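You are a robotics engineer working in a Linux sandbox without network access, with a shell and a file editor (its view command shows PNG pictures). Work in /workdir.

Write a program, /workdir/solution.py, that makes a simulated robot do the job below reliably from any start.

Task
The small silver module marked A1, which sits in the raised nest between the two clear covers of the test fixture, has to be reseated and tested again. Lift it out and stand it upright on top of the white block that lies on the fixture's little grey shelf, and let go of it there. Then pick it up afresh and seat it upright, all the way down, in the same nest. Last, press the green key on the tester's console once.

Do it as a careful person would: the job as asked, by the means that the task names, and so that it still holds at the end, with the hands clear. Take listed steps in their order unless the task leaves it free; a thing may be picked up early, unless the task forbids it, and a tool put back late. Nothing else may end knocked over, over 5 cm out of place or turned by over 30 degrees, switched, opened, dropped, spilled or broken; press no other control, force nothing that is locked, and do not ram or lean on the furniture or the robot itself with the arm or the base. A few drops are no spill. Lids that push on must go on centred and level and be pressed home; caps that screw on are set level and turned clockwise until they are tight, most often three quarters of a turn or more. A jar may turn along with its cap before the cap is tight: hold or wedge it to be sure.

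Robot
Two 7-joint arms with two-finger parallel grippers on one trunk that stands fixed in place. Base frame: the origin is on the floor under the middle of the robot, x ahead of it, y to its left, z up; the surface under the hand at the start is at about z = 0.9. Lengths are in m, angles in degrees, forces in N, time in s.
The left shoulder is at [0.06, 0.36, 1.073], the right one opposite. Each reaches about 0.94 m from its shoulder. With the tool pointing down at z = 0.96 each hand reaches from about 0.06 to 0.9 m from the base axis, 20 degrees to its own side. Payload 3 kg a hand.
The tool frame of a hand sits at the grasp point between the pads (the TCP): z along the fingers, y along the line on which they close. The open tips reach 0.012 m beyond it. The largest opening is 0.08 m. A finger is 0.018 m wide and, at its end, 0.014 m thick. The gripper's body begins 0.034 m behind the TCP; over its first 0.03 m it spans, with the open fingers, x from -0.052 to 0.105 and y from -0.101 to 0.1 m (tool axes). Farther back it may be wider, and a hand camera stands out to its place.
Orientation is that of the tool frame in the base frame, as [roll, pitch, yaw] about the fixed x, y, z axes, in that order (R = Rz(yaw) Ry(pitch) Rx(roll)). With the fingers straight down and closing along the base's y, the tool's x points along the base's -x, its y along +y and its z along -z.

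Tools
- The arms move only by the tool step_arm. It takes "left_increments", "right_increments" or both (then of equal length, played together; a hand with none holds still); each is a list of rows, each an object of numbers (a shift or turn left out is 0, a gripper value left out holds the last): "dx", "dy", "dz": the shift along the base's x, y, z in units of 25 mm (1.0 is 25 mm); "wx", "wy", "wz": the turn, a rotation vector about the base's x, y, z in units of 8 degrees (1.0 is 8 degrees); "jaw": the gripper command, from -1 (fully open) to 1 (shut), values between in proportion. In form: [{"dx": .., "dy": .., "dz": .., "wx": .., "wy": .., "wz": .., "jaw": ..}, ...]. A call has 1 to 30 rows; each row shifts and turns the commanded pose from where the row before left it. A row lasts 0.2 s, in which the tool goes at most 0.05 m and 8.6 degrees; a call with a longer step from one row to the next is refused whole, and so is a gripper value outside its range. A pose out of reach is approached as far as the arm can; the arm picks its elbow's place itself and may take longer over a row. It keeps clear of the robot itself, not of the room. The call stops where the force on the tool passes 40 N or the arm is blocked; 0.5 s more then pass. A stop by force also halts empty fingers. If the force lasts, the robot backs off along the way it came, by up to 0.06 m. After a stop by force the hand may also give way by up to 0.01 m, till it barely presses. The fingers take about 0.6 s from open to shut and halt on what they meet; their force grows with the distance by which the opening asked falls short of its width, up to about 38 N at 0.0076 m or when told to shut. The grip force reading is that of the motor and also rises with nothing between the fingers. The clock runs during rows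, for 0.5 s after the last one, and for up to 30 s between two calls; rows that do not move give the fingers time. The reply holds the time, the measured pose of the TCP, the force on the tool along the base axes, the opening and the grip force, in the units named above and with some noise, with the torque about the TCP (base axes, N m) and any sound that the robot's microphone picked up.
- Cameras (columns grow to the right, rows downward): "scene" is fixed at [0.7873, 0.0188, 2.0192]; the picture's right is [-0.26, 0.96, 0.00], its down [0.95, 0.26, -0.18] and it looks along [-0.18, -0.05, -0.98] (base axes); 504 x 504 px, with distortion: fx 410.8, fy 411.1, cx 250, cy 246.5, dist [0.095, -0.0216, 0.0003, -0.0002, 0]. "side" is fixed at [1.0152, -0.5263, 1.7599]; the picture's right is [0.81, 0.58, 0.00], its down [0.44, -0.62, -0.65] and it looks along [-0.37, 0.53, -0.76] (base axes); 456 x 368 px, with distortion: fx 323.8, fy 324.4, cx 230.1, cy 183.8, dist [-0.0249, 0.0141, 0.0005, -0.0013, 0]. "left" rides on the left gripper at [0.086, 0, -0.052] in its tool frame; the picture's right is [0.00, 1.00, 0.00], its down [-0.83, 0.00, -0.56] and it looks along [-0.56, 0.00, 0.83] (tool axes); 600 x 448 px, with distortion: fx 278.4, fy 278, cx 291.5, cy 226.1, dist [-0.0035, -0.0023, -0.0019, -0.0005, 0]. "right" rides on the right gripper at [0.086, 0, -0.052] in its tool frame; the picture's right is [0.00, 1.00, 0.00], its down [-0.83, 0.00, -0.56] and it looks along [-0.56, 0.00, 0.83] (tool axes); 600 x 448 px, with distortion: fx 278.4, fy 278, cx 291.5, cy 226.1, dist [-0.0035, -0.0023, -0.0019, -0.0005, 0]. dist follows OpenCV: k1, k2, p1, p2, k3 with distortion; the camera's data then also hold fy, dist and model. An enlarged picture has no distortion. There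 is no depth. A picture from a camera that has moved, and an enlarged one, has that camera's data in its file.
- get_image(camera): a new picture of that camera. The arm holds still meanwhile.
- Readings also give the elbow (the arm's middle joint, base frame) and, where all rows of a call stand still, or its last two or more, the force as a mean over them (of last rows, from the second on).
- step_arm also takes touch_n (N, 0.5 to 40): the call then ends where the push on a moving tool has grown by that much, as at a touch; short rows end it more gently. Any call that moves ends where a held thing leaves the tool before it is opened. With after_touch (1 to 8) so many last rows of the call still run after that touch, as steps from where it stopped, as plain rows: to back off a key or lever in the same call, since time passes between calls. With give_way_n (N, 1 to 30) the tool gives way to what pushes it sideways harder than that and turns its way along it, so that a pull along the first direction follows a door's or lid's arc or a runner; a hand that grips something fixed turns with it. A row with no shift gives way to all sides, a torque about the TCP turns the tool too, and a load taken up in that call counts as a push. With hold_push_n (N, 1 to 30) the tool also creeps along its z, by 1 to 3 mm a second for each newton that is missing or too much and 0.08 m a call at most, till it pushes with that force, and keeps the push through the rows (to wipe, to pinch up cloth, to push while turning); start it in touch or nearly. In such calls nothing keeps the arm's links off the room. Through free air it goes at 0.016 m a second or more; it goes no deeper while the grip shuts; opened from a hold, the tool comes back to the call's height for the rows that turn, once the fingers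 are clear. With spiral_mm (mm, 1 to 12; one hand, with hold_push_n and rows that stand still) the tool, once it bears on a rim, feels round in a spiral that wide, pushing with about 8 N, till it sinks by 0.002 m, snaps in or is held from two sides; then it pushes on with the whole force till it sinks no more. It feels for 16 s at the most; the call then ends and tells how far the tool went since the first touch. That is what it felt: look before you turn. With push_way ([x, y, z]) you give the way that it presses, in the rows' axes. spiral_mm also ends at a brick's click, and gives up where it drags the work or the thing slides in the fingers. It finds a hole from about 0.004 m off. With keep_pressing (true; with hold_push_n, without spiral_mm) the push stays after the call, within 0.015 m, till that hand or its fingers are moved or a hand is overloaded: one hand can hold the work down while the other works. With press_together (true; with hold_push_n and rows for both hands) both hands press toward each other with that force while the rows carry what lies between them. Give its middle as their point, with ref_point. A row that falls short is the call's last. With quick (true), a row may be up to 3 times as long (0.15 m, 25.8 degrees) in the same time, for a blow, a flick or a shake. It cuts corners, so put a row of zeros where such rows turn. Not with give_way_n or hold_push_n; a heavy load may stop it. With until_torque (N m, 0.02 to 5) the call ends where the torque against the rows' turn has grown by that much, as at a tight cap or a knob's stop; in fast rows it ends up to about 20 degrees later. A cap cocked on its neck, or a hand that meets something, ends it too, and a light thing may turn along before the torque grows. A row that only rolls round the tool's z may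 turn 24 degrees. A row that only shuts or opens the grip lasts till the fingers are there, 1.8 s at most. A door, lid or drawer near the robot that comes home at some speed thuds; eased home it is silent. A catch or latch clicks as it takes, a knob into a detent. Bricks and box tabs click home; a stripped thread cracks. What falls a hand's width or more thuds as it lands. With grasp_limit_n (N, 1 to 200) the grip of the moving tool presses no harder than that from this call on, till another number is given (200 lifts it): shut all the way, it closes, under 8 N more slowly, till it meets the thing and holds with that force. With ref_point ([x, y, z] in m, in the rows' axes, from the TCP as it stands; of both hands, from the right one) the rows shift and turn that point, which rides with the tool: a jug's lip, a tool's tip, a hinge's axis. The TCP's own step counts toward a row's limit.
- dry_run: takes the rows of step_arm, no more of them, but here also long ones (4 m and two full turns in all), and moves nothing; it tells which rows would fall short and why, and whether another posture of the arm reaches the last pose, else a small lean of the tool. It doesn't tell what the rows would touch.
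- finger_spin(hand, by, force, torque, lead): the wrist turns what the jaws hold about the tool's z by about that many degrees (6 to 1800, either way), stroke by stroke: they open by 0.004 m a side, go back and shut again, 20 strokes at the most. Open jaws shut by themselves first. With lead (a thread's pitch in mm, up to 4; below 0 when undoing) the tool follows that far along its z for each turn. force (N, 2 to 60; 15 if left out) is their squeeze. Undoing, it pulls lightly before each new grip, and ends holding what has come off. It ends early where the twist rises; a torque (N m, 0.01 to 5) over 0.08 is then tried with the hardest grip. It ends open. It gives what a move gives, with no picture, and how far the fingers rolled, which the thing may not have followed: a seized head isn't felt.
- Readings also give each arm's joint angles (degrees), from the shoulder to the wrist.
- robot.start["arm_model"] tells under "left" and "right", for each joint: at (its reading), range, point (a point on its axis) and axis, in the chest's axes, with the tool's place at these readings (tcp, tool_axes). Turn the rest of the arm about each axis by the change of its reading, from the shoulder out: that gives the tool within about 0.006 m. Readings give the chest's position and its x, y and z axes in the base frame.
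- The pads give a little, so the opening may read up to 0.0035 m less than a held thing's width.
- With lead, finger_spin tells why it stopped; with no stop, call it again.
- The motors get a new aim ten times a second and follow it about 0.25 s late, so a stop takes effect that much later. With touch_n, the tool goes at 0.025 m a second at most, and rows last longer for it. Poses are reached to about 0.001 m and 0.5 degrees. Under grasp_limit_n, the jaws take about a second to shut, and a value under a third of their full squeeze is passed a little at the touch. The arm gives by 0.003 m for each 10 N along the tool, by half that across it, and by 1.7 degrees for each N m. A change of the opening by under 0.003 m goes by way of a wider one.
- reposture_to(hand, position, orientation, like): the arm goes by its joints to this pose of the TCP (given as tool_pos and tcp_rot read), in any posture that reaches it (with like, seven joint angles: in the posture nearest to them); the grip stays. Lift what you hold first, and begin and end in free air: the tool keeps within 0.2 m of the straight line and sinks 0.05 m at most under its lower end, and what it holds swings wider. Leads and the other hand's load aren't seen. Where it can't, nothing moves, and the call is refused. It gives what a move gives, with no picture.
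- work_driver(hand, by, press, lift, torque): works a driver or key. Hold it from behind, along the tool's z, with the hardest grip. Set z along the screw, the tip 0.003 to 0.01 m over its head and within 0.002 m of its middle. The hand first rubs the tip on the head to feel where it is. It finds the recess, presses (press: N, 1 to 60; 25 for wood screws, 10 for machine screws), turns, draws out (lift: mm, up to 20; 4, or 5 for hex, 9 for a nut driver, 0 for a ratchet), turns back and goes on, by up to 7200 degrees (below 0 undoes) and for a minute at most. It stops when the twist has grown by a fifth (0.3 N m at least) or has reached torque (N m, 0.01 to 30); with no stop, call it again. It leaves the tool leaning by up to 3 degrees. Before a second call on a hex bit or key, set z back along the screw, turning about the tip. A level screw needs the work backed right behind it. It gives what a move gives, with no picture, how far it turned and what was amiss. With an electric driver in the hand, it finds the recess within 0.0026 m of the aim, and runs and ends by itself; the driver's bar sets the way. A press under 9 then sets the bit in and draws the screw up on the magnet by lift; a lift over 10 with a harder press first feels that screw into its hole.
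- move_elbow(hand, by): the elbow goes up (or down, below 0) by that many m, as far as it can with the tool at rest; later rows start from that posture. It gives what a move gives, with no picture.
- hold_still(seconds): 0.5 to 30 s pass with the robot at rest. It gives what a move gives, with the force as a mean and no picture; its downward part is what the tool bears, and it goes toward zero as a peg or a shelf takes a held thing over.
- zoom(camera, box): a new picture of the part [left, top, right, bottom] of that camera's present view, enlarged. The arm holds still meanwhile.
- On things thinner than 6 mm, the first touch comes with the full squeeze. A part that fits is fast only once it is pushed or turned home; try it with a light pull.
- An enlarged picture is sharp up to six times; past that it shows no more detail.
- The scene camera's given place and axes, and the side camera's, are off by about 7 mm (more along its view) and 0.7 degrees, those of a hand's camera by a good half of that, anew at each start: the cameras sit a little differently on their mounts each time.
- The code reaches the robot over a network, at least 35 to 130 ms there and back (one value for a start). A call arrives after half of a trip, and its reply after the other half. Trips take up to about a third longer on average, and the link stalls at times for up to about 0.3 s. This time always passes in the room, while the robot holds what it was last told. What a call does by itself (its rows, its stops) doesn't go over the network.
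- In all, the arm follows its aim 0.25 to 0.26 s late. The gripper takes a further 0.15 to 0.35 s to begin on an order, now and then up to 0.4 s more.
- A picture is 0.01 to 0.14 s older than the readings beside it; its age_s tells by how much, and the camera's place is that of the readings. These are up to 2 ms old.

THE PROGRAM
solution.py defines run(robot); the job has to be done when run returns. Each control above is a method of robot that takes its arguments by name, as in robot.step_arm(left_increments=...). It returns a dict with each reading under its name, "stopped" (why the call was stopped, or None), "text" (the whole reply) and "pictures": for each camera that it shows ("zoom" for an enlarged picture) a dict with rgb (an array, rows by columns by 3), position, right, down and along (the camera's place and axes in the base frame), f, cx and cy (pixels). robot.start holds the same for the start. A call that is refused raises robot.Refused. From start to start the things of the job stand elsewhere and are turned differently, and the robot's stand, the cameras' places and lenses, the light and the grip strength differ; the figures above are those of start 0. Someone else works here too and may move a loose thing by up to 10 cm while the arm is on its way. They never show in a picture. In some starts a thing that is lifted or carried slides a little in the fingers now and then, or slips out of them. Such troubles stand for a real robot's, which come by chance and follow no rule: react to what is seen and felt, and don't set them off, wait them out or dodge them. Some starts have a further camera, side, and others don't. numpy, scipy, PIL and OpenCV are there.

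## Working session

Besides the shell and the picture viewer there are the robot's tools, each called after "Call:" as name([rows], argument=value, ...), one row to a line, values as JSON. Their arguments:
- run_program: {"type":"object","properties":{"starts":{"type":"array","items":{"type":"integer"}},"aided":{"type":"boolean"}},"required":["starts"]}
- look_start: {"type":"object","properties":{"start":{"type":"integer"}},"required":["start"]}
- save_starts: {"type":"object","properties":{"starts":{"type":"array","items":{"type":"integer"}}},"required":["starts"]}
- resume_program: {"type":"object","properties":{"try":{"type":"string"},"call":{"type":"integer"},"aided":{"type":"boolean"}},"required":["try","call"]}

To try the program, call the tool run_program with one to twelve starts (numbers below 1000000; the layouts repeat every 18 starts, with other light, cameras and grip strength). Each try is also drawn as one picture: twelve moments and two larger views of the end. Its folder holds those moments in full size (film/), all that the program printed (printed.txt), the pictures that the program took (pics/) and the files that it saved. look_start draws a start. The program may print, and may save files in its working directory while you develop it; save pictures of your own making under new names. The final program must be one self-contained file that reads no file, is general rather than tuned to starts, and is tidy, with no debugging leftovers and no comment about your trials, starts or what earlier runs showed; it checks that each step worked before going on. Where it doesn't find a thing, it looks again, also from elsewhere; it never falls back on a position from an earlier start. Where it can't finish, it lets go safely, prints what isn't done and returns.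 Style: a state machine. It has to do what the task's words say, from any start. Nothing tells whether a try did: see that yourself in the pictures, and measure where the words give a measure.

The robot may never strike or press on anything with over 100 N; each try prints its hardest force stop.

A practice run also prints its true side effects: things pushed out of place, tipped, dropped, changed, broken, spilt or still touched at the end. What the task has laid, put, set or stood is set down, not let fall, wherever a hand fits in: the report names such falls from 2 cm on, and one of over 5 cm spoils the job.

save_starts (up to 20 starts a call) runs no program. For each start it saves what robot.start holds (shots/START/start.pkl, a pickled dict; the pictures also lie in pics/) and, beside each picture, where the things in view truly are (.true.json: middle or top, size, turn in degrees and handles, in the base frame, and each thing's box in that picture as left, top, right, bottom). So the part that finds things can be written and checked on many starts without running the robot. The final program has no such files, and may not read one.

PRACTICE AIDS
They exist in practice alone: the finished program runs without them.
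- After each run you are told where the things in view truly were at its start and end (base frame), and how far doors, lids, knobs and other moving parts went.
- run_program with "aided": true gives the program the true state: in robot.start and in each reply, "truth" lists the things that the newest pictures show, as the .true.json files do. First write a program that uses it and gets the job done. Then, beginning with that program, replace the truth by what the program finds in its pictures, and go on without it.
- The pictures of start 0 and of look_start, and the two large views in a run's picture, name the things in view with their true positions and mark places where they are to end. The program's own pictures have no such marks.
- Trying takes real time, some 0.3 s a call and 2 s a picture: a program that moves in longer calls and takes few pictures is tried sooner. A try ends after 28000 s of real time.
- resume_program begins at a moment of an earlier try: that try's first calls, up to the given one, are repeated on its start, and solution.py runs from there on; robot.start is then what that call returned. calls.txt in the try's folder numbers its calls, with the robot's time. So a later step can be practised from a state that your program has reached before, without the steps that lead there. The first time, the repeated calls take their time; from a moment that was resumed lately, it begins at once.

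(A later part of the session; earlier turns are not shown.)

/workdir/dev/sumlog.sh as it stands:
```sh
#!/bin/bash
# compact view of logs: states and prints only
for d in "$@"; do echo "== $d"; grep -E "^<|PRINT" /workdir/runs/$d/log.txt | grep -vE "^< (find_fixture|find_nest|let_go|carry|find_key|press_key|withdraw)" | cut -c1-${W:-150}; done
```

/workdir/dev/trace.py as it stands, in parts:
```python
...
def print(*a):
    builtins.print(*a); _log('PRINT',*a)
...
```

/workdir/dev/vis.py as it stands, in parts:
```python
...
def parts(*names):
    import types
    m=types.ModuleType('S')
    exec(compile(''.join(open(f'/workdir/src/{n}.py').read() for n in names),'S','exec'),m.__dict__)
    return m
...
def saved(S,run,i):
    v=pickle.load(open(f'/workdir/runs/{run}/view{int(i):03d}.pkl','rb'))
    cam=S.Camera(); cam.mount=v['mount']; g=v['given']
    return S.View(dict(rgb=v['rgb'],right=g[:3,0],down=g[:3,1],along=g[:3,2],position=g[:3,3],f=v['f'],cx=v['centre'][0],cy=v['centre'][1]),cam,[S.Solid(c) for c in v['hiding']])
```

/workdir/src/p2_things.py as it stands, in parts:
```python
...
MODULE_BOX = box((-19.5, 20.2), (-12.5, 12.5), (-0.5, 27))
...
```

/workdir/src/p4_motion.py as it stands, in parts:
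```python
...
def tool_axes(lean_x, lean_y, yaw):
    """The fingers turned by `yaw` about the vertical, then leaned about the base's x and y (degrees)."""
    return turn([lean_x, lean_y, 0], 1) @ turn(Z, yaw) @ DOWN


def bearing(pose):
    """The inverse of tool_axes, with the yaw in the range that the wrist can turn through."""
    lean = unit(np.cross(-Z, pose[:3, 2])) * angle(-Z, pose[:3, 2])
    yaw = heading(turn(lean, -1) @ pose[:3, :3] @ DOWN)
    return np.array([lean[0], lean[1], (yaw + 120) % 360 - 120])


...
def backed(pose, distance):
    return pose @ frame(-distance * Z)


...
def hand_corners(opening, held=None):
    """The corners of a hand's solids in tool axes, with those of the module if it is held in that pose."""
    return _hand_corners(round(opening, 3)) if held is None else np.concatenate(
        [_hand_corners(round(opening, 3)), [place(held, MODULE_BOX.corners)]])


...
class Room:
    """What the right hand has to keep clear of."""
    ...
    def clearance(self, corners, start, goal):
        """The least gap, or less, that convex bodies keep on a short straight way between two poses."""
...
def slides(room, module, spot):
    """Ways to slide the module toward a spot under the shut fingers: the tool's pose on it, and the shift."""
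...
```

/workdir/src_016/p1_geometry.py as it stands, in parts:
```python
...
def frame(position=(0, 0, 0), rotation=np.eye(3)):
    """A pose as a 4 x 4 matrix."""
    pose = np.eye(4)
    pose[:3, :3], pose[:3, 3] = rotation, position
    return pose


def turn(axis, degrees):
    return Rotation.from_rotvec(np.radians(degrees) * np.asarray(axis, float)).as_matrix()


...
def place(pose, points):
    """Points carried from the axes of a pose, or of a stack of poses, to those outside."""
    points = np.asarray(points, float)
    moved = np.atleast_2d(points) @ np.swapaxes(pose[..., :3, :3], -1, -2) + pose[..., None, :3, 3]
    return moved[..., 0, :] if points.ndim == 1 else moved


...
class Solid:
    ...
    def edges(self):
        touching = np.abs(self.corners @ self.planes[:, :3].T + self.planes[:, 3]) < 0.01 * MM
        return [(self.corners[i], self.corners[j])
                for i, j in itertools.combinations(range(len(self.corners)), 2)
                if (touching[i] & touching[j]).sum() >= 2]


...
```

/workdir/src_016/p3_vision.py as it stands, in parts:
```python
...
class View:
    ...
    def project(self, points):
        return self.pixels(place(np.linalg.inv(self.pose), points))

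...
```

Call:
run_program(starts=[6,9,10,12,13,14,15,16])

```text
start 6: the program ran to its end; ended at 185 s after 104 calls; force stops 0; side effects: none; picture: runs/019_start6/film.png
truly, at the start (base frame, m): small silver module middle [0.848, -0.329, 0.96], turned 90.0 degrees; white setting block middle [0.649, -0.179, 0.964], turned 90.0 degrees; green test key middle [0.792, 0.315, 0.963], slid to -0.0 (shut 0.0, open 0.004); small silver module middle [0.605, 0.244, 0.918], turned 87.0 degrees; small silver module middle [0.605, 0.299, 0.918], turned 89.0 degrees; small silver module middle [0.605, 0.354, 0.918], turned 91.0 degrees; small silver module middle [0.665, 0.244, 0.918], turned 88.0 degrees; small silver module middle [0.665, 0.299, 0.918], turned 90.0 degrees; black module tray middle [0.635, 0.326, 0.906], turned 90.0 degrees; small silver module middle [0.665, 0.354, 0.918], turned 92.0 degrees; small silver module middle [0.605, 0.409, 0.918], turned 93.0 degrees; yellow insulation key middle [0.792, 0.211, 0.963], slid to -0.0 (shut 0.0, open 0.004); blue program key middle [0.792, 0.263, 0.963], slid to -0.0 (shut 0.0, open 0.004); white reset key middle [0.792, 0.159, 0.963], slid to -0.0 (shut 0.0, open 0.004); red emergency stop middle [0.797, 0.094, 0.986], slid to 0.0 (shut 0.0, open 0.008); right clamp lever middle [0.765, -0.08, 0.957], turned to -0.0 degrees (shut 0.0, open 59.0)
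truly, at the end (base frame, m): small silver module middle [0.847, -0.329, 0.96], turned 90.0 degrees; white setting block middle [0.649, -0.179, 0.964], turned 90.0 degrees; green test key middle [0.792, 0.315, 0.963], slid to -0.0 (shut 0.0, open 0.004); small silver module middle [0.605, 0.354, 0.918], turned 91.0 degrees; small silver module middle [0.605, 0.409, 0.918], turned 93.0 degrees; small silver module middle [0.605, 0.299, 0.918], turned 89.0 degrees; small silver module middle [0.665, 0.354, 0.918], turned 92.0 degrees; small silver module middle [0.665, 0.299, 0.918], turned 90.0 degrees; black module tray middle [0.635, 0.326, 0.906], turned 90.0 degrees; small silver module middle [0.605, 0.244, 0.918], turned 87.0 degrees; small silver module middle [0.665, 0.244, 0.918], turned 88.0 degrees; green circuit board middle [0.606, 0.507, 0.91], turned 93.0 degrees; blue program key middle [0.792, 0.263, 0.963], slid to -0.0 (shut 0.0, open 0.004); yellow insulation key middle [0.792, 0.211, 0.963], slid to -0.0 (shut 0.0, open 0.004); green circuit board middle [0.606, 0.581, 0.91], turned 94.0 degrees; blue board tray middle [0.635, 0.581, 0.904], turned 90.0 degrees
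truly, parts that move: green test key slides from 0 (shut) to 4 (open) mm: -0 at the start, -0 to 4 on the way, -0 at the end; yellow insulation key slides from 0 (shut) to 4 (open) mm: -0 at the start, -0 to -0 on the way, -0 at the end; blue program key slides from 0 (shut) to 4 (open) mm: -0 at the start, -0 to -0 on the way, -0 at the end; white reset key slides from 0 (shut) to 4 (open) mm: -0 at the start, -0 to -0 on the way, -0 at the end; red emergency stop slides from 0 (shut) to 8 (open) mm: 0 at the start, 0 to 0 on the way, 0 at the end; right clamp lever turns from 0 (shut) to 59 (open) degrees: -0 at the start, -0 to -0 on the way, -0 at the end; programming cover turns from 0 (shut) to 100 (open) degrees: -0 at the start, -0 to -0 on the way, -0 at the end; insulation test cover turns from 0 (shut) to 100 (open) degrees: -0 at the start, -0 to -0 on the way, -0 at the end
The module slipped out of the fingers.
The module is reseated and the green key pressed.

start 9: the program ran to its end; ended at 461 s after 271 calls; force stops 0; side effects: none; picture: runs/019_start9/film.png
truly, at the start (base frame, m): small silver module middle [0.848, -0.329, 0.96], turned 90.0 degrees; white setting block middle [0.649, -0.179, 0.964], turned 90.0 degrees; green test key middle [0.792, 0.315, 0.963], slid to -0.0 (shut 0.0, open 0.004); small silver module middle [0.588, 0.218, 0.918], turned 87.0 degrees; small silver module middle [0.588, 0.273, 0.918], turned 89.0 degrees; right clamp lever middle [0.765, -0.08, 0.957], turned to -0.0 degrees (shut 0.0, open 59.0); small silver module middle [0.588, 0.328, 0.918], turned 91.0 degrees; insulation test cover middle [0.835, -0.226, 0.932], turned to -0.0 degrees (shut 0.0, open 100.0); small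 silver module middle [0.648, 0.218, 0.918], turned 88.0 degrees; small silver module middle [0.648, 0.273, 0.918], turned 90.0 degrees; right clamp bar middle [0.765, -0.104, 0.917], turned to -1.0 degrees (shut -3.0, open 90.0); black module tray middle [0.618, 0.3, 0.906], turned 90.0 degrees; small silver module middle [0.648, 0.328, 0.918], turned 92.0 degrees; small silver module middle [0.588, 0.383, 0.918], turned 93.0 degrees; green earth wire middle [0.882, -0.366, 0.958]; yellow insulation key middle [0.792, 0.211, 0.963], slid to -0.0 (shut 0.0, open 0.004)
truly, at the end (base frame, m): small silver module middle [0.649, -0.18, 0.987], turned 90.0 degrees; white setting block middle [0.649, -0.179, 0.964], turned 90.0 degrees; green test key middle [0.792, 0.315, 0.963], slid to -0.0 (shut 0.0, open 0.004); small silver module middle [0.588, 0.383, 0.918], turned 93.0 degrees; small silver module middle [0.588, 0.328, 0.918], turned 91.0 degrees; small silver module middle [0.588, 0.273, 0.918], turned 89.0 degrees; small silver module middle [0.648, 0.328, 0.918], turned 92.0 degrees; right clamp lever middle [0.765, -0.08, 0.957], turned to -0.0 degrees (shut 0.0, open 59.0); black module tray middle [0.618, 0.3, 0.906], turned 90.0 degrees; small silver module middle [0.648, 0.273, 0.918], turned 90.0 degrees; insulation test cover middle [0.835, -0.226, 0.932], turned to -0.0 degrees (shut 0.0, open 100.0); small silver module middle [0.588, 0.218, 0.918], turned 87.0 degrees; green circuit board middle [0.589, 0.481, 0.91], turned 93.0 degrees; right clamp bar middle [0.765, -0.104, 0.917], turned to -1.0 degrees (shut -3.0, open 90.0); small silver module middle [0.648, 0.218, 0.918], turned 88.0 degrees; green earth wire middle [0.882, -0.366, 0.958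]
truly, parts that move: green test key slides from 0 (shut) to 4 (open) mm: -0 at the start, -0 to -0 on the way, -0 at the end; right clamp lever turns from 0 (shut) to 59 (open) degrees: -0 at the start, -0 to -0 on the way, -0 at the end; insulation test cover turns from 0 (shut) to 100 (open) degrees: -0 at the start, -0 to -0 on the way, -0 at the end; right clamp bar turns from -3 (shut) to 90 (open) degrees: -1 at the start, -1 to -1 on the way, -1 at the end; yellow insulation key slides from 0 (shut) to 4 (open) mm: -0 at the start, -0 to -0 on the way, -0 at the end; programming cover turns from 0 (shut) to 100 (open) degrees: -0 at the start, -0 to -0 on the way, -0 at the end; test probe slides from 0 (shut) to 12 (open) mm: -0 at the start, -0 to -0 on the way, -0 at the end; left clamp bar turns from -3 (shut) to 90 (open) degrees: -1.7 at the start, -1.7 to -1.7 on the way, -1.7 at the end
The module slipped out of the fingers.
The fingers did not get the module.
The module slipped out of the fingers.
The module slipped out of the fingers.
The module slipped out of the fingers.
The white block has been moved.
The white block has been moved.
The white block has been moved.
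The white block has been moved.
The white block has been moved.
The white block has been moved.
The white block has been moved.
The white block has been moved.
The white block has been moved.
Not done: seating the module, pressing the green key.

start 10: the program ran to its end; ended at 481 s after 313 calls; force stops 0; side effects: none; picture: runs/019_start10/film.png
truly, at the start (base frame, m): small silver module middle [0.848, -0.329, 0.96], turned 90.0 degrees; white setting block middle [0.649, -0.18, 0.964], turned 90.0 degrees; green test key middle [0.792, 0.315, 0.963], slid to -0.0 (shut 0.0, open 0.004); right clamp lever middle [0.765, -0.08, 0.957], turned to -0.0 degrees (shut 0.0, open 59.0); right clamp bar middle [0.765, -0.104, 0.917], turned to -1.0 degrees (shut -3.0, open 90.0); small silver module middle [0.642, 0.217, 0.918], turned 87.0 degrees; small silver module middle [0.642, 0.272, 0.918], turned 89.0 degrees; small silver module middle [0.642, 0.327, 0.918], turned 91.0 degrees
truly, at the end (base frame, m): small silver module middle [0.847, -0.329, 0.96], turned 90.0 degrees; white setting block middle [0.649, -0.18, 0.964], turned 90.0 degrees; green test key middle [0.792, 0.315, 0.963], slid to -0.0 (shut 0.0, open 0.004); small silver module middle [0.642, 0.382, 0.918], turned 93.0 degrees; small silver module middle [0.642, 0.327, 0.918], turned 91.0 degrees; small silver module middle [0.642, 0.272, 0.918], turned 89.0 degrees; small silver module middle [0.702, 0.327, 0.918], turned 92.0 degrees; black module tray middle [0.672, 0.3, 0.906], turned 90.0 degrees; green circuit board middle [0.643, 0.481, 0.91], turned 93.0 degrees; small silver module middle [0.642, 0.217, 0.918], turned 87.0 degrees; small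 silver module middle [0.702, 0.272, 0.918], turned 90.0 degrees; blue program key middle [0.792, 0.263, 0.963], slid to -0.0 (shut 0.0, open 0.004); small silver module middle [0.702, 0.217, 0.918], turned 88.0 degrees; right clamp lever middle [0.765, -0.08, 0.957], turned to -0.0 degrees (shut 0.0, open 59.0); yellow insulation key middle [0.792, 0.211, 0.963], slid to -0.0 (shut 0.0, open 0.004); green circuit board middle [0.643, 0.555, 0.91], turned 94.0 degrees
truly, parts that move: green test key slides from 0 (shut) to 4 (open) mm: -0 at the start, -0 to 4 on the way, -0 at the end; right clamp lever turns from 0 (shut) to 59 (open) degrees: -0 at the start, -0 to -0 on the way, -0 at the end; right clamp bar turns from -3 (shut) to 90 (open) degrees: -1 at the start, -1 to -1 on the way, -1 at the end; blue program key slides from 0 (shut) to 4 (open) mm: -0 at the start, -0 to -0 on the way, -0 at the end; yellow insulation key slides from 0 (shut) to 4 (open) mm: -0 at the start, -0 to -0 on the way, -0 at the end; insulation test cover turns from 0 (shut) to 100 (open) degrees: -0 at the start, -0 to -0 on the way, -0 at the end; programming cover turns from 0 (shut) to 100 (open) degrees: -0 at the start, -0 to -0 on the way, -0 at the end; test probe slides from 0 (shut) to 12 (open) mm: -0 at the start, -0 to -0 on the way, -0 at the end
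The module slipped out of the fingers.
The module slipped out of the fingers.
The fingers did not get the module.
The module slipped out of the fingers.
The module slipped out of the fingers.
The module slipped out of the fingers.
The module is reseated and the green key pressed.

start 12: the program ran to its end; ended at 132 s after 73 calls; force stops 0; side effects: none; picture: runs/019_start12/film.png
truly, at the start (base frame, m): small silver module middle [0.898, -0.329, 0.96], turned 90.0 degrees; white setting block middle [0.699, -0.179, 0.964], turned 90.0 degrees; green test key middle [0.842, 0.315, 0.963], slid to -0.0 (shut 0.0, open 0.004); small silver module middle [0.699, 0.218, 0.918], turned 87.0 degrees; small silver module middle [0.699, 0.273, 0.918], turned 89.0 degrees; small silver module middle [0.699, 0.328, 0.918], turned 91.0 degrees; small silver module middle [0.759, 0.218, 0.918], turned 88.0 degrees; right clamp lever middle [0.815, -0.08, 0.957], turned to -0.0 degrees (shut 0.0, open 59.0); small silver module middle [0.759, 0.273, 0.918], turned 90.0 degrees; black module tray middle [0.729, 0.3, 0.906], turned 90.0 degrees; small silver module middle [0.699, 0.383, 0.918], turned 93.0 degrees; red emergency stop middle [0.847, 0.094, 0.986], slid to 0.0 (shut 0.0, open 0.008); white reset key middle [0.842, 0.159, 0.963], slid to -0.0 (shut 0.0, open 0.004); yellow insulation key middle [0.842, 0.211, 0.963], slid to -0.0 (shut 0.0, open 0.004); small silver module middle [0.759, 0.328, 0.918], turned 92.0 degrees
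truly, at the end (base frame, m): small silver module middle [0.897, -0.329, 0.96], turned 90.0 degrees; white setting block middle [0.699, -0.179, 0.964], turned 90.0 degrees; green test key middle [0.842, 0.315, 0.963], slid to -0.0 (shut 0.0, open 0.004); small silver module middle [0.699, 0.383, 0.918], turned 93.0 degrees; small silver module middle [0.699, 0.328, 0.918], turned 91.0 degrees; small silver module middle [0.699, 0.273, 0.918], turned 89.0 degrees; small silver module middle [0.699, 0.218, 0.918], turned 87.0 degrees; green circuit board middle [0.7, 0.481, 0.91], turned 93.0 degrees; black module tray middle [0.729, 0.3, 0.906], turned 90.0 degrees; small silver module middle [0.759, 0.328, 0.918], turned 92.0 degrees; small silver module middle [0.759, 0.273, 0.918], turned 90.0 degrees; small silver module middle [0.759, 0.218, 0.918], turned 88.0 degrees; blue program key middle [0.842, 0.263, 0.963], slid to -0.0 (shut 0.0, open 0.004); green circuit board middle [0.7, 0.555, 0.91], turned 94.0 degrees; right clamp lever middle [0.815, -0.08, 0.957], turned to -0.0 degrees (shut 0.0, open 59.0); yellow insulation key middle [0.842, 0.211, 0.963], slid to -0.0 (shut 0.0, open 0.004)
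truly, parts that move: green test key slides from 0 (shut) to 4 (open) mm: -0 at the start, -0 to 4 on the way, -0 at the end; right clamp lever turns from 0 (shut) to 59 (open) degrees: -0 at the start, -0 to -0 on the way, -0 at the end; red emergency stop slides from 0 (shut) to 8 (open) mm: 0 at the start, 0 to 0 on the way, 0 at the end; white reset key slides from 0 (shut) to 4 (open) mm: -0 at the start, -0 to -0 on the way, -0 at the end; yellow insulation key slides from 0 (shut) to 4 (open) mm: -0 at the start, -0 to -0 on the way, -0 at the end; blue program key slides from 0 (shut) to 4 (open) mm: -0 at the start, -0 to -0 on the way, -0 at the end; programming cover turns from 0 (shut) to 100 (open) degrees: -0 at the start, -0 to -0 on the way, -0 at the end; insulation test cover turns from 0 (shut) to 100 (open) degrees: -0 at the start, -0 to -0 on the way, -0 at the end
The module is reseated and the green key pressed.

start 13: the program ran to its end; ended at 527 s after 306 calls; force stops 0; side effects: none; picture: runs/019_start13/film.png
truly, at the start (base frame, m): small silver module middle [0.848, -0.329, 0.96], turned 90.0 degrees; white setting block middle [0.649, -0.179, 0.964], turned 90.0 degrees; green test key middle [0.792, 0.315, 0.963], slid to -0.0 (shut 0.0, open 0.004); small silver module middle [0.635, 0.273, 0.918], turned 89.0 degrees; small silver module middle [0.635, 0.218, 0.918], turned 87.0 degrees; right clamp lever middle [0.765, -0.08, 0.957], turned to -0.0 degrees (shut 0.0, open 59.0); small silver module middle [0.635, 0.328, 0.918], turned 91.0 degrees; insulation test cover middle [0.835, -0.226, 0.932], turned to -0.0 degrees (shut 0.0, open 100.0); small silver module middle [0.695, 0.273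, 0.918], turned 90.0 degrees; small silver module middle [0.695, 0.218, 0.918], turned 88.0 degrees; small silver module middle [0.635, 0.383, 0.918], turned 93.0 degrees; green earth wire middle [0.882, -0.366, 0.958]; black module tray middle [0.665, 0.3, 0.906], turned 90.0 degrees; right clamp bar middle [0.765, -0.104, 0.917], turned to -1.0 degrees (shut -3.0, open 90.0); small silver module middle [0.695, 0.328, 0.918], turned 92.0 degrees; programming cover middle [0.837, -0.432, 0.933], turned to -0.0 degrees (shut 0.0, open 100.0)
truly, at the end (base frame, m): small silver module middle [0.847, -0.33, 0.96], turned 90.0 degrees; white setting block middle [0.649, -0.179, 0.964], turned 90.0 degrees; green test key middle [0.792, 0.315, 0.963], slid to -0.0 (shut 0.0, open 0.004); small silver module middle [0.635, 0.383, 0.918], turned 93.0 degrees; small silver module middle [0.635, 0.328, 0.918], turned 91.0 degrees; small silver module middle [0.635, 0.273, 0.918], turned 89.0 degrees; small silver module middle [0.695, 0.328, 0.918], turned 92.0 degrees; black module tray middle [0.665, 0.3, 0.906], turned 90.0 degrees; small silver module middle [0.635, 0.218, 0.918], turned 87.0 degrees; green circuit board middle [0.636, 0.481, 0.91], turned 93.0 degrees; small silver module middle [0.695, 0.273, 0.918], turned 90.0 degrees; blue program key middle [0.792, 0.263, 0.963], slid to -0.0 (shut 0.0, open 0.004); small silver module middle [0.695, 0.218, 0.918], turned 88.0 degrees; right clamp lever middle [0.765, -0.08, 0.957], turned to -0.0 degrees (shut 0.0, open 59.0); insulation test cover middle [0.835, -0.226, 0.932], turned to -0.0 degrees (shut 0.0, open 100.0); yellow insulation key middle [0.792, 0.211, 0.963], slid to -0.0 (shut 0.0, open 0.004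)
truly, parts that move: green test key slides from 0 (shut) to 4 (open) mm: -0 at the start, -0 to 4 on the way, -0 at the end; right clamp lever turns from 0 (shut) to 59 (open) degrees: -0 at the start, -0 to -0 on the way, -0 at the end; insulation test cover turns from 0 (shut) to 100 (open) degrees: -0 at the start, -0 to -0 on the way, -0 at the end; right clamp bar turns from -3 (shut) to 90 (open) degrees: -1 at the start, -1 to -1 on the way, -1 at the end; programming cover turns from 0 (shut) to 100 (open) degrees: -0 at the start, -0 to -0 on the way, -0 at the end; blue program key slides from 0 (shut) to 4 (open) mm: -0 at the start, -0 to -0 on the way, -0 at the end; yellow insulation key slides from 0 (shut) to 4 (open) mm: -0 at the start, -0 to -0 on the way, -0 at the end; test probe slides from 0 (shut) to 12 (open) mm: -0 at the start, -0 to -0 on the way, -0 at the end
The module slipped out of the fingers.
The fingers did not get the module.
The module slipped out of the fingers.
The module slipped out of the fingers.
The module slipped out of the fingers.
The white block has been moved.
The module is reseated and the green key pressed.

start 14: the program ran to its end; ended at 398 s after 229 calls; force stops 0; side effects: none; picture: runs/019_start14/film.png
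truly, at the start (base frame, m): small silver module middle [0.848, -0.329, 0.96], turned 90.0 degrees; white setting block middle [0.649, -0.179, 0.964], turned 90.0 degrees; green test key middle [0.792, 0.315, 0.963], slid to -0.0 (shut 0.0, open 0.004); small silver module middle [0.605, 0.25, 0.918], turned 89.0 degrees; small silver module middle [0.605, 0.195, 0.918], turned 87.0 degrees; small silver module middle [0.605, 0.305, 0.918], turned 91.0 degrees; small silver module middle [0.665, 0.25, 0.918], turned 90.0 degrees; small silver module middle [0.665, 0.195, 0.918], turned 88.0 degrees; black module tray middle [0.635, 0.277, 0.906], turned 90.0 degrees; small silver module middle [0.605, 0.36, 0.918], turned 93.0 degrees; small silver module middle [0.665, 0.305, 0.918], turned 92.0 degrees; yellow insulation key middle [0.792, 0.211, 0.963], slid to -0.0 (shut 0.0, open 0.004); blue program key middle [0.792, 0.263, 0.963], slid to -0.0 (shut 0.0, open 0.004); white reset key middle [0.792, 0.159, 0.963], slid to -0.0 (shut 0.0, open 0.004); red emergency stop middle [0.797, 0.094, 0.986], slid to 0.0 (shut 0.0, open 0.008); green circuit board middle [0.606, 0.458, 0.91], turned 93.0 degrees
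truly, at the end (base frame, m): small silver module middle [0.847, -0.329, 0.96], turned 90.0 degrees; white setting block middle [0.649, -0.179, 0.964], turned 90.0 degrees; green test key middle [0.792, 0.315, 0.963], slid to -0.0 (shut 0.0, open 0.004); small silver module middle [0.605, 0.36, 0.918], turned 93.0 degrees; small silver module middle [0.605, 0.305, 0.918], turned 91.0 degrees; small silver module middle [0.605, 0.25, 0.918], turned 89.0 degrees; small silver module middle [0.665, 0.305, 0.918], turned 92.0 degrees; green circuit board middle [0.606, 0.458, 0.91], turned 93.0 degrees; black module tray middle [0.635, 0.277, 0.906], turned 90.0 degrees; small silver module middle [0.665, 0.25, 0.918], turned 90.0 degrees; small silver module middle [0.605, 0.195, 0.918], turned 87.0 degrees; blue program key middle [0.792, 0.263, 0.963], slid to -0.0 (shut 0.0, open 0.004); green circuit board middle [0.606, 0.532, 0.91], turned 94.0 degrees; small silver module middle [0.665, 0.195, 0.918], turned 88.0 degrees; blue board tray middle [0.635, 0.532, 0.904], turned 90.0 degrees; green circuit board middle [0.664, 0.532, 0.91], turned 91.0 degrees
truly, parts that move: green test key slides from 0 (shut) to 4 (open) mm: -0 at the start, -0 to 4 on the way, -0 at the end; yellow insulation key slides from 0 (shut) to 4 (open) mm: -0 at the start, -0 to -0 on the way, -0 at the end; blue program key slides from 0 (shut) to 4 (open) mm: -0 at the start, -0 to -0 on the way, -0 at the end; white reset key slides from 0 (shut) to 4 (open) mm: -0 at the start, -0 to -0 on the way, -0 at the end; red emergency stop slides from 0 (shut) to 8 (open) mm: 0 at the start, 0 to 0 on the way, 0 at the end; programming cover turns from 0 (shut) to 100 (open) degrees: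 -0 at the start, -0 to -0 on the way, -0 at the end; insulation test cover turns from 0 (shut) to 100 (open) degrees: -0 at the start, -0 to -0 on the way, -0 at the end; test probe slides from 0 (shut) to 12 (open) mm: -0 at the start, -0 to -0 on the way, -0 at the end
The module slipped out of the fingers.
The module slipped out of the fingers.
The module slipped out of the fingers.
The module slipped out of the fingers.
The module slipped out of the fingers.
The module is reseated and the green key pressed.

start 15: the program ran to its end; ended at 487 s after 413 calls; force stops 1, the hardest at 55 N; side effects: none; picture: runs/019_start15/film.png
truly, at the start (base frame, m): small silver module middle [0.848, -0.329, 0.96], turned 90.0 degrees; white setting block middle [0.649, -0.18, 0.964], turned 90.0 degrees; green test key middle [0.792, 0.315, 0.963], slid to -0.0 (shut 0.0, open 0.004); right clamp lever middle [0.765, -0.08, 0.957], turned to -0.0 degrees (shut 0.0, open 59.0); right clamp bar middle [0.765, -0.104, 0.917], turned to -1.0 degrees (shut -3.0, open 90.0); small silver module middle [0.605, 0.197, 0.918], turned 87.0 degrees; small silver module middle [0.605, 0.252, 0.918], turned 89.0 degrees; small silver module middle [0.605, 0.307, 0.918], turned 91.0 degrees; small silver module middle [0.665, 0.197, 0.918], turned 88.0 degrees; small silver module middle [0.665, 0.252, 0.918], turned 90.0 degrees; black module tray middle [0.635, 0.28, 0.906], turned 90.0 degrees; small silver module middle [0.665, 0.307, 0.918], turned 92.0 degrees; red emergency stop middle [0.797, 0.094, 0.986], slid to 0.0 (shut 0.0, open 0.008); small silver module middle [0.605, 0.362, 0.918], turned 93.0 degrees; yellow insulation key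 middle [0.792, 0.211, 0.963], slid to -0.0 (shut 0.0, open 0.004); white reset key middle [0.792, 0.159, 0.963], slid to -0.0 (shut 0.0, open 0.004)
truly, at the end (base frame, m): small silver module middle [0.847, -0.33, 0.96], turned 90.0 degrees; white setting block middle [0.649, -0.18, 0.964], turned 90.0 degrees; green test key middle [0.792, 0.315, 0.963], slid to -0.0 (shut 0.0, open 0.004); small silver module middle [0.605, 0.362, 0.918], turned 93.0 degrees; small silver module middle [0.605, 0.307, 0.918], turned 91.0 degrees; small silver module middle [0.605, 0.252, 0.918], turned 89.0 degrees; small silver module middle [0.665, 0.307, 0.918], turned 92.0 degrees; green circuit board middle [0.606, 0.461, 0.91], turned 93.0 degrees; black module tray middle [0.635, 0.28, 0.906], turned 90.0 degrees; small silver module middle [0.665, 0.252, 0.918], turned 90.0 degrees; small silver module middle [0.605, 0.197, 0.918], turned 87.0 degrees; right clamp lever middle [0.765, -0.08, 0.957], turned to -0.0 degrees (shut 0.0, open 59.0); blue program key middle [0.792, 0.263, 0.963], slid to -0.0 (shut 0.0, open 0.004); small silver module middle [0.665, 0.197, 0.918], turned 88.0 degrees; green circuit board middle [0.606, 0.535, 0.91], turned 94.0 degrees; blue board tray middle [0.635, 0.535, 0.904], turned 90.0 degrees
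truly, parts that move: green test key slides from 0 (shut) to 4 (open) mm: -0 at the start, -0 to 4 on the way, -0 at the end; right clamp lever turns from 0 (shut) to 59 (open) degrees: -0 at the start, -0 to -0 on the way, -0 at the end; right clamp bar turns from -3 (shut) to 90 (open) degrees: -1 at the start, -1 to -1 on the way, -1 at the end; red emergency stop slides from 0 (shut) to 8 (open) mm: 0 at the start, 0 to 0 on the way, 0 at the end; yellow insulation key slides from 0 (shut) to 4 (open) mm: -0 at the start, -0 to -0 on the way, -0 at the end; white reset key slides from 0 (shut) to 4 (open) mm: -0 at the start, -0 to -0 on the way, -0 at the end; blue program key slides from 0 (shut) to 4 (open) mm: -0 at the start, -0 to -0 on the way, -0 at the end; programming cover turns from 0 (shut) to 100 (open) degrees: -0 at the start, -0 to -0 on the way, -0 at the end
The module slipped out of the fingers.
The module slipped out of the fingers.
The module slipped out of the fingers.
CARRY was cut short: stopped in row 16 (right hand): the force on the tool passed its limit at 55 N (the readings are from after the stop); the commanded pose is now the measured one
The module slipped out of the fingers.
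The module slipped out of the fingers.
The module is reseated and the green key pressed.

start 16: the program ran to its end; ended at 280 s after 181 calls; force stops 0; side effects: module tipped; module was dropped, not set down; small silver module was let fall 9 cm into its place; picture: runs/019_start16/film.png
truly, at the start (base frame, m): small silver module middle [0.898, -0.329, 0.96], turned 90.0 degrees; white setting block middle [0.699, -0.18, 0.964], turned 90.0 degrees; green test key middle [0.842, 0.315, 0.963], slid to -0.0 (shut 0.0, open 0.004); small silver module middle [0.687, 0.217, 0.918], turned 87.0 degrees; small silver module middle [0.687, 0.272, 0.918], turned 89.0 degrees
truly, at the end (base frame, m): small silver module middle [0.776, -0.155, 0.917], turned -141.0 degrees; white setting block middle [0.699, -0.179, 0.964], turned 90.0 degrees; green test key middle [0.842, 0.315, 0.963], slid to -0.0 (shut 0.0, open 0.004); small silver module middle [0.687, 0.382, 0.918], turned 93.0 degrees; small silver module middle [0.687, 0.327, 0.918], turned 91.0 degrees; small silver module middle [0.687, 0.272, 0.918], turned 89.0 degrees; small silver module middle [0.687, 0.217, 0.918], turned 87.0 degrees; green circuit board middle [0.688, 0.481, 0.91], turned 93.0 degrees; small silver module middle [0.747, 0.327, 0.918], turned 92.0 degrees; black module tray middle [0.717, 0.3, 0.906], turned 90.0 degrees; small silver module middle [0.747, 0.272, 0.918], turned 90.0 degrees; small silver module middle [0.747, 0.217, 0.918], turned 88.0 degrees; green circuit board middle [0.688, 0.555, 0.91], turned 94.0 degrees; blue program key middle [0.842, 0.263, 0.963], slid to -0.0 (shut 0.0, open 0.004); blue board tray middle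 [0.717, 0.555, 0.904], turned 90.0 degrees; yellow insulation key middle [0.842, 0.211, 0.963], slid to -0.0 (shut 0.0, open 0.004)
truly, parts that move: green test key slides from 0 (shut) to 4 (open) mm: -0 at the start, -0 to -0 on the way, -0 at the end; blue program key slides from 0 (shut) to 4 (open) mm: -0 at the start, -0 to -0 on the way, -0 at the end; yellow insulation key slides from 0 (shut) to 4 (open) mm: -0 at the start, -0 to -0 on the way, -0 at the end; insulation test cover turns from 0 (shut) to 100 (open) degrees: -0 at the start, -0 to -0 on the way, -0 at the end; programming cover turns from 0 (shut) to 100 (open) degrees: -0 at the start, -0 to -0 on the way, -0 at the end; test probe slides from 0 (shut) to 12 (open) mm: -0 at the start, -0 to -0 on the way, -0 at the end; right clamp bar turns from -3 (shut) to 90 (open) degrees: -1 at the start, -1 to -1 on the way, -1 at the end; left clamp bar turns from -3 (shut) to 90 (open) degrees: -1.7 at the start, -1.7 to -1.7 on the way, -1.7 at the end
The module slipped out of the fingers.
The module slipped out of the fingers.
The fingers cannot get round the module where it lies.
The module slipped out of the fingers.
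The fingers cannot get round the module where it lies.
The fingers cannot get round the module where it lies.
The module is out of the hand's reach.
Not done: standing the module on the block, seating the module, pressing the green key.
```

```bash
cd /workdir; W=210 dev/sumlog.sh 019_start9 | tail -32 | head -22; W=200 dev/sumlog.sh 019_start16
```

```text
< search FIND_BLOCK 20s [ 793.7 -337.2  964.1][-0.9 70.1 -5.3]
< find_block PLAN 8s [ 648.5 -179.5  972.1][ 0.   0.  90.5]
< plan PICK 4s cost 4.69 pick [ 0.  8. -4.] open 0.045 esc [0. 0. 0.] put [  1. -62.   0.] target [ 648.1 -179.5  972.6][0.  0.  0.5]
< pick CARRY 15s 
PRINT The white block has been moved.
< stand FIND_BLOCK 3s [ 648.5 -179.5  972.1][ 0.   0.  90.5] held [10.   0.2 18.5][-178.4  -61.9  178.4] at [ 649.5 -179.4 1007.9][ 0.1 -0.2  1.2]
< find_block CARRY 20s [ 648.2 -179.2  971.6][ 0.   0.  90.6]
PRINT The white block has been moved.
< stand FIND_BLOCK 4s [ 648.2 -179.2  971.6][ 0.   0.  90.6] held [10.   0.2 18.3][-178.5  -61.9  178.6] at [ 648.8 -179.5 1008.8][-0.6  0.2  0.5]
< find_block CARRY 19s [ 648.3 -179.3  971.4][ 0.   0.  90.6]
PRINT The white block has been moved.
< stand FIND_BLOCK 3s [ 648.3 -179.3  971.4][ 0.   0.  90.6] held [10.   0.1 18.6][-178.6  -62.   178.5] at [ 649.  -179.2 1007.9][-0.3 -0.2  0.7]
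< find_block CARRY 16s [ 648.2 -179.1  971.6][ 0.   0.  90.6]
PRINT The white block has been moved.
< stand FIND_BLOCK 3s [ 648.2 -179.1  971.6][ 0.   0.  90.6] held [10.4 -0.1 18.5][-178.7  -62.   178.6] at [ 646.5 -179.3 1007.8][-0.3  0.2  0.8]
< find_block CARRY 17s [ 648.3 -179.3  971.6][ 0.   0.  90.6]
PRINT The white block has been moved.
< stand FIND_BLOCK 2s [ 648.3 -179.3  971.6][ 0.   0.  90.6] held [10.2  0.  18.4][-178.8  -62.   178.6] at [ 649.2 -178.8 1007.6][-0.2 -0.1  0.6]
< find_block CARRY 15s [ 648.3 -179.1  971.6][ 0.   0.  90.6]
PRINT The white block has been moved.
< stand FIND_BLOCK 3s [ 648.3 -179.1  971.6][ 0.   0.  90.6] held [ 9.9  0.2 18.8][-178.7  -62.   178.6] at [ 649.7 -179.4 1007.8][-0.4 -0.1  0.8]
< find_block CARRY 16s [ 648.2 -179.1  971.7][ 0.   0.  90.5]
== 019_start16
< find_block PLAN 14s [ 698.6 -180.1  972.1][ 0.   0.  90.2]
< plan PICK 3s cost 3.16 pick [  0. -17. 180.] open 0.045 esc [0. 0. 0.] put [  0. -17. 180.] target [ 698.3 -180.1  972.6][0.  0.  0.1]
< pick CARRY 13s 
PRINT forced drop in carry 1 row 5 of 16
PRINT The module slipped out of the fingers.
< search FIND_BLOCK 21s [ 776.  -339.9  902.5][ 0.1  0.5 -5.6]
< find_block PLAN 9s [ 698.6 -180.1  972.2][ 0.   0.  90.1]
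< plan PICK 3s cost 3.16 pick [ -2. -16. 174.] open 0.045 esc [0. 0. 0.] put [  0. -17. 180.] target [ 698.2 -180.1  972.7][0.  0.  0.1]
< pick CARRY 12s 
PRINT forced drop in carry 2 row 6 of 10
PRINT The module slipped out of the fingers.
< search FIND_BLOCK 46s [ 785.  -241.3  902.7][   0.     1.  -139.4]
< find_block PLAN 9s [ 698.2 -179.8  972.5][ 0.   0.  90.2]
PRINT The fingers cannot get round the module where it lies.
< plan SLIDE 4s cost 3.16 pick [ -2. -16. 174.] open 0.045 esc [0. 0. 0.] put [  0. -17. 180.] target [ 698.2 -180.1  972.7][0.  0.  0.1]
< slide SEARCH 10s 
< search FIND_BLOCK 14s [ 756.9 -268.8  902.8][  -0.6   -0.3 -138.8]
< find_block PLAN 8s [ 698.2 -180.   972.5][ 0.   0.  90.1]
< plan PICK 4s cost 6.55 pick [  1. -14. 152.] open 0.07 esc [0. 0. 0.] put [ 13.   0. -90.] target [ 697.8 -180.   973. ][0.  0.  0.1]
< pick CARRY 13s 
PRINT forced drop in carry 3 row 33 of 38
PRINT The module slipped out of the fingers.
< search FIND_BLOCK 18s [ 809.3 -154.5  917.3][-89.9  -7.  141.9]
< find_block PLAN 7s [ 698.1 -179.9  972.2][ 0.   0.  90.1]
PRINT The fingers cannot get round the module where it lies.
< plan SLIDE 3s cost 6.55 pick [  1. -14. 152.] open 0.07 esc [0. 0. 0.] put [ 13.   0. -90.] target [ 697.8 -180.   973. ][0.  0.  0.1]
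< slide SEARCH 13s 
< search FIND_BLOCK 11s [ 787.3 -144.7  916. ][-85.7  -4.7 128.8]
< find_block PLAN 5s [ 698.  -179.7  972.3][ 0.   0.  90.1]
PRINT The fingers cannot get round the module where it lies.
< plan SLIDE 1s cost 6.55 pick [  1. -14. 152.] open 0.07 esc [0. 0. 0.] put [ 13.   0. -90.] target [ 697.8 -180.   973. ][0.  0.  0.1]
PRINT The module is out of the hand's reach.
< slide GIVE_UP 3s 
< give_up WITHDRAW 0s 
PRINT Not done: standing the module on the block, seating the module, pressing the green key.
```

```bash
cd /workdir && n=$(grep -n "cut short" runs/019_start15/log.txt | head -1 | cut -d: -f1); sed -n "$((n-42)),$((n+8))p" runs/019_start15/log.txt | grep -v "picture" | cut -c1-200; grep -c unreachable runs/019_start15/log.txt
```

```text
   step right 16 {'touch_n': 6} [ 661.6 -201.4  999.5] [ 48.  28. 120.] F [0.3, -0.6, 0.4] op 0.0446  
   step right 5  [ 661.6 -201.4  999.6] [ 48.  28. 120.] F [-0.4, -0.9, 1.9] op 0.0249  
   step right 5  [ 661.7 -201.5 1019.1] [ 48.  28. 120.] F [-0.6, -0.6, -0.2] op 0.0249  
< pick CARRY 13s 
> carry t 172.3
PRINT forced drop in carry 4 row 3 of 19
   step right 24  [ 637.8 -178.8 1026.7] [ -0. -62. 180.] F [-0.1, 0.3, -0.3] op 0.0  
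PRINT The module slipped out of the fingers.
> search t 177.8
   step right 5  [ 637.4 -178.8 1056.1] [ -0. -62. 180.] F [0.9, -0.2, 0.1] op 0.0  
   step right 9  [ 637.2 -179.1 1056.2] [ -0. -17. 180.] F [-0.5, -0.4, -0.1] op 0.0  
   step right 5  [ 637.2 -179.1 1056.2] [ -0. -17. 180.] F [0.0, -0.3, -0.4] op 0.0801  
   step right 4  [ 638. -194. 1125.] [ -0. -17. 179.] F [0.0, -0.4, -0.1] op 0.0801  
   module [ 666.7 -150.4  991.2][ 93.3  89.5 -48.2] 0.9
   step right 4  [ 639.1 -158.6 1075.8] [ -0. -17. 180.] F [0.5, -0.4, -0.5] op 0.0801  
   module [ 666.9 -150.5  993.7][163.5  89.5  21.7] 0.89
   step right 15  [ 630.8 -167.6 1077.9] [  0. -17.  90.] F [0.4, 0.6, 0.5] op 0.0801  
   module [ 666.9 -150.2  993.3][ -20.    89.8 -161.8] 0.86
< search FIND_BLOCK 17s [ 666.8 -150.4  993.8][-143.3   89.7   74.8]
> find_block t 192.6
   step right 15  [ 646.6 -203.  1083.8] [ -0. -17. 179.] F [0.5, 0.1, 0.1] op 0.0801  
   search [ 649.1 -179.6  970.9][ 0.5 -0.1 90. ] 0.92
< find_block PLAN 6s [ 649.1 -179.6  970.9][ 0.  0. 90.]
> plan t 197.7
< plan PICK 3s cost 4.73 pick [ 27. -34. 218.] open 0.045 esc [0. 0. 0.] put [ -0. -47.  -0.] target [ 648.8 -179.6  971.4][ 0.   0.  -0.2]
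> pick t 197.7
   step right 10  [ 625.1 -184.2 1040.5] [ 27. -34. 218.] F [-0.3, -0.3, 0.0] op 0.0801  
   step right 5  [ 625.1 -184.2 1040.5] [ 27. -34. 218.] F [0.3, -1.1, -0.3] op 0.0449  
   module [ 667.9 -149.3  995. ][-173.7   85.4   44.7] 0.87
   step right 5  [ 636.7 -173.6 1026.4] [ 27. -34. 218.] F [0.5, -0.1, -0.1] op 0.0449  
   step right 15 {'touch_n': 6} [ 653.1 -161.3 1003.3] [ 27. -34. 218.] F [0.3, 0.1, 0.0] op 0.0449  
   step right 5  [ 653.1 -161.3 1003.2] [ 27. -34. 218.] F [-1.2, 0.1, 0.4] op 0.0246  
   step right 5  [ 653.1 -161.3 1022.6] [ 27. -34. 218.] F [-0.1, 0.2, -0.8] op 0.0246  
< pick CARRY 14s 
> carry t 215.5
   step right 36  [ 668.3 -223.3 1051.3] [ 10. -44. 120.] F [1.7, -3.1, 7.2] op 0.0246 stopped in row 16 (right hand): the force on the tool passed its limit at 55 N (the readings are from after the s
PRINT CARRY was cut short: stopped in row 16 (right hand): the force on the tool passed its limit at 55 N (the readings are from after the stop); the commanded pose is now the measured one
   step right 5  [ 669.2 -228.9 1073.5] [ 11. -43. 120.] F [0.0, 0.6, -1.3] op 0.0246  
   step right 3  [ 668.  -223.2 1081.7] [ 10. -44. 120.] F [-0.3, 0.7, 0.0] op 0.0246  
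   step right 7  [ 668.5 -223.  1081.8] [ -0. -17. 120.] F [0.4, 0.3, -0.6] op 0.0246  
> find_block t 224.0
   module [ 676.9 -229.  1064.9][-25.6  54.8  99.9] 0.9
   step right 11  [ 645.8 -202.9 1085.2] [  0. -17. 179.] F [-0.1, 0.3, -0.9] op 0.0246  
8
```

```bash
cd /workdir && ls runs/019_start15/film; grep -n -A3 -B6 "22[0-3]\.[0-9] s" runs/019_start15/calls.txt | head -30; ls runs/019_start15 | grep -v view; n=$(grep -n "cut short" runs/019_start15/log.txt | head -1 | cut -d: -f1); sed -n "$((n+8)),$((n+40))p" runs/019_start15/log.txt | grep -v "picture" | cut -c1-200; grep -n unreachable runs/019_start15/log.txt
```

```text
00_0s.png
01_29s.png
02_51s.png
03_82s.png
04_106s.png
05_141s.png
06_169s.png
07_212s.png
08_268s.png
09_334s.png
10_393s.png
11_487s.png
126-126 206.2 s zoom
127-127 208.5 s step_arm
128-128 212.0 s step_arm
129-129 214.0 s step_arm
130-130 215.5 s step_arm
131-131 219.2 s step_arm
132:132 220.9 s step_arm
133:133 222.0 s step_arm
134-134 224.0 s step_arm
135-135 224.1 s zoom
136-136 224.7 s dry_run
calls.txt
film
film.png
log.txt
pics
printed.txt
solution.py
   search [ 649.  -179.3  971.1][ 0.3 -0.6 89.9] 0.97
< find_block CARRY 12s [ 649.  -179.3  971.1][ 0.   0.  89.9]
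> carry t 227.5
PRINT forced drop in carry 6 row 8 of 29
   step right 34  [ 638.3 -178.8 1026.4] [  0. -48.   0.] F [-0.1, 0.2, 0.1] op 0.0003  
PRINT The module slipped out of the fingers.
> search t 236.4
   step right 5  [ 637.1 -178.9 1056.1] [  1. -49.   0.] F [-0.3, 0.1, 0.5] op 0.0003  
   step right 7  [ 637.5 -178.9 1056.1] [ -0. -17.   0.] F [0.1, 0.1, 0.8] op 0.0003  
   step right 5  [ 637.4 -179.1 1056.1] [ -0. -17.   0.] F [-0.5, -0.6, -0.3] op 0.0799  
   step right 28  [ 637.9 -195.1 1123.8] [ -0. -17. 179.] F [-0.7, -0.1, -0.7] op 0.0799  
   step right 15  [ 569.9 -263.4 1103. ] [  0. -17.  90.] F [0.2, -0.1, -0.4] op 0.0799  
   step right 15  [ 502.6 -193.1 1081.8] [ -0. -17.  -0.] F [0.5, -0.5, 0.0] op 0.0799  
   step right 15  [ 571.3 -122.9 1103.2] [ -0. -17. -90.] F [-0.2, -0.2, -0.8] op 0.0799  
   step right 41  [ 676.2 -158.4 1122.5] [ -0. -17. 180.] F [0.6, -0.9, 0.5] op 0.0799  
65:   unreachable [ 649. -179. 1003.] [ -2.   0. -90.]
66:   unreachable [ 857. -330. 1039.] [-1. -2.  0.]
67:   unreachable [ 649. -179. 1003.] [-2.  0. 90.]
68:   unreachable [ 649. -181. 1003.] [13. -0. 90.]
69:   unreachable [ 859. -330. 1039.] [ -1.  13. 180.]
70:   unreachable [ 649. -181. 1003.] [ 13.  -0. -90.]
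71:   unreachable [ 859. -330. 1039.] [-1. 13.  0.]
384:   unreachable [ 638. -179.  989.] [ -0. -62.  -0.]
```

```bash
cd /workdir && tail -42 runs/019_start16/log.txt | grep -v "^>" | cut -c1-170; grep "< find_nest" runs/019_start16/log.txt; cat > dev/t19.py <<'EOF'
import sys; sys.path.insert(0,'/workdir/dev')
from vis import *
S=parts('p0_head','p1_geometry','p2_things','p3_vision','p4_motion')
fx=S.frame([.8977,-.3295,.9473]); bl=S.frame([.698,-.1797,.9723],S.turn(S.Z,90.1)); room=S.Room(fx,bl)
m=S.frame([.7873,-.1447,.916],S.Rotation.from_euler('xyz',[-85.7,-4.7,128.8],degrees=True).as_matrix())
print(np.round(S.place(np.linalg.inv(fx)@m,S.MODULE_BOX.corners)*1000))
for (t,s),_ in zip(S.slides(room,m,S.place(fx,[-.17,-.01,0])),range(12)): print(np.round((t[:3,3]-fx[:3,3])*1000),np.round(S.bearing(t)),s)
EOF
python3 dev/t19.py
```

```text
< find_block PLAN 7s [ 698.1 -179.9  972.2][ 0.   0.  90.1]
PRINT The fingers cannot get round the module where it lies.
< plan SLIDE 3s cost 6.55 pick [  1. -14. 152.] open 0.07 esc [0. 0. 0.] put [ 13.   0. -90.] target [ 697.8 -180.   973. ][0.  0.  0.1]
   step right 5  [ 693.3 -205.9 1083.9] [  0. -17. 180.] F [-0.2, 0.5, 0.1] op 0.0001  
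   step right 17  [ 801.1 -171.6  964.5] [-0. -0. 90.] F [-0.3, -0.2, 0.0] op 0.0001  
   step right 13 {'touch_n': 3} [ 802.1 -171.6  946.3] [-0. -0. 90.] F [-0.4, -0.5, 1.6] op 0.0001 stopped in row 12 (right hand): the force on the tool changed by as muc
   step right 14 {'hold_push_n': 5, 'push_way': [0, 0, -1]} [ 762.4 -171.1  941.9] [ 0. -0. 90.] F [0.7, -0.1, 5.0] op 0.0001  
   step right 6  [ 760.6 -172.5  990.6] [-0. -0. 90.] F [-0.3, 0.1, -0.1] op 0.0001  
< slide SEARCH 13s 
   step right 4  [ 760.6 -171.4 1019.4] [-0. -0. 90.] F [-0.4, 0.5, -0.2] op 0.0001  
   step right 5  [ 760.  -172.1 1048.9] [ -0. -17.  90.] F [-0.4, 0.8, -0.2] op 0.0001  
   step right 5  [ 760.1 -172.2 1048.8] [ -0. -17.  90.] F [0.8, -0.7, 0.6] op 0.0803  
   step right 18  [ 780.9 -171.4 1122.9] [ -0. -30. 180.] F [-0.1, 0.3, 0.7] op 0.0803  
   picture 59
   picture 60
   module [ 787.4 -143.9  916.1][-95.8  -6.8 128.7] 0.72
   step right 6  [ 758.7 -150.2 1001.6] [ -0. -17. 180.] F [-0.3, 0.1, -0.4] op 0.0803  
   picture 61
   module [ 787.3 -144.7  916. ][-85.7  -4.7 128.8] 0.76
< search FIND_BLOCK 11s [ 787.3 -144.7  916. ][-85.7  -4.7 128.8]
   step right 5  [ 695.3 -206.6 1086. ] [  0. -17. 180.] F [0.2, -0.4, -0.7] op 0.0803  
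   picture 62
   search [ 698.  -179.7  972.3][-0.2 -0.4 90.1] 0.96
< find_block PLAN 5s [ 698.  -179.7  972.3][ 0.   0.  90.1]
PRINT The fingers cannot get round the module where it lies.
< plan SLIDE 1s cost 6.55 pick [  1. -14. 152.] open 0.07 esc [0. 0. 0.] put [ 13.   0. -90.] target [ 697.8 -180.   973. ][0.  0.  0.1]
   step right 5  [ 695.3 -206.4 1085.9] [  0. -17. 180.] F [-0.2, -0.2, 0.4] op 0.0003  
PRINT The module is out of the hand's reach.
< slide GIVE_UP 3s 
< give_up WITHDRAW 0s 
   step right 28  [ 456.  -163.6 1322.5] [ 0. -0. -0.] F [0.1, -0.8, -0.6] op 0.0003  
   step left 4  [ 550.1  359.9 1250.2] [-0. -0.  0.] F [0.1, -1.0, -0.4] op 0.0799  
< withdraw END 5s 
PRINT Not done: standing the module on the block, seating the module, pressing the green key.
< find_nest FIND_BLOCK 21s [ 897.8 -329.7  947.2][0.  0.  0.1] mount [ 0.8 -2.6  7.1][-0.3  0.3 -0. ]
[[ -96.  170.  -21.]
 [-118.  152.  -18.]
 [ -99.  170.  -45.]
 [-120.  153.  -43.]
 [-121.  201.  -17.]
 [-143.  183.  -15.]
 [-124.  201.  -42.]
 [-145.  184.  -40.]]
```

```bash
cd /workdir && cat >> dev/t19.py <<'EOF'
c=S.place(m,S.MODULE_BOX.corners); top=np.array([*c.mean(0)[:2],c[:,2].max()])
for lean in [(0,0),(0,-25),(25,0)]:
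  for yaw in (180,90,0):
    t=S.backed(S.frame(top,S.tool_axes(*lean,yaw)),.012); bad=[]
    for i,so in enumerate(room.solids):
        r=S.Room(fx); r.corners=so.corners[None]; r.ways=room.ways
        for j,h in enumerate(S.hand_corners(0)):
            g=r.clearance(h[None],t,S.backed(t,.05))
            if g<.0015: bad.append((i,j,round(g*1000)))
    print(lean,yaw,bad)
v=saved(S,'019_start16',60); w=saved(S,'019_start16',62)
ims=[]
for k in (59,62):
    v=saved(S,'019_start16',k); im=np.ascontiguousarray(v.rgb[...,::-1])
    for so in room.solids[-6:-3]:
        for a,b in so.edges():
            p=v.project(np.array([a,b])); cv2.line(im,tuple(np.int32(p[0]).tolist()),tuple(np.int32(p[1]).tolist()),(0,255,255),1)
    ims.append(im)
cv2.imwrite('/tmp/v.png',np.hstack(ims))
EOF
python3 dev/t19.py | tail -9
```

```text
(0, 0) 180 [(21, 4, -8), (21, 5, -2)]
(0, 0) 90 [(21, 4, -8)]
(0, 0) 0 [(21, 4, -8)]
(0, -25) 180 [(26, 4, 0), (26, 7, -11)]
(0, -25) 90 [(2, 4, -20), (4, 4, -4), (26, 4, -33)]
(0, -25) 0 [(2, 5, -21), (4, 5, -5), (26, 4, 0), (26, 5, -19), (26, 6, -8)]
(25, 0) 180 [(13, 4, -7)]
(25, 0) 90 [(13, 5, -2), (26, 4, -7)]
(25, 0) 0 [(13, 4, -7), (26, 5, -7)]
```

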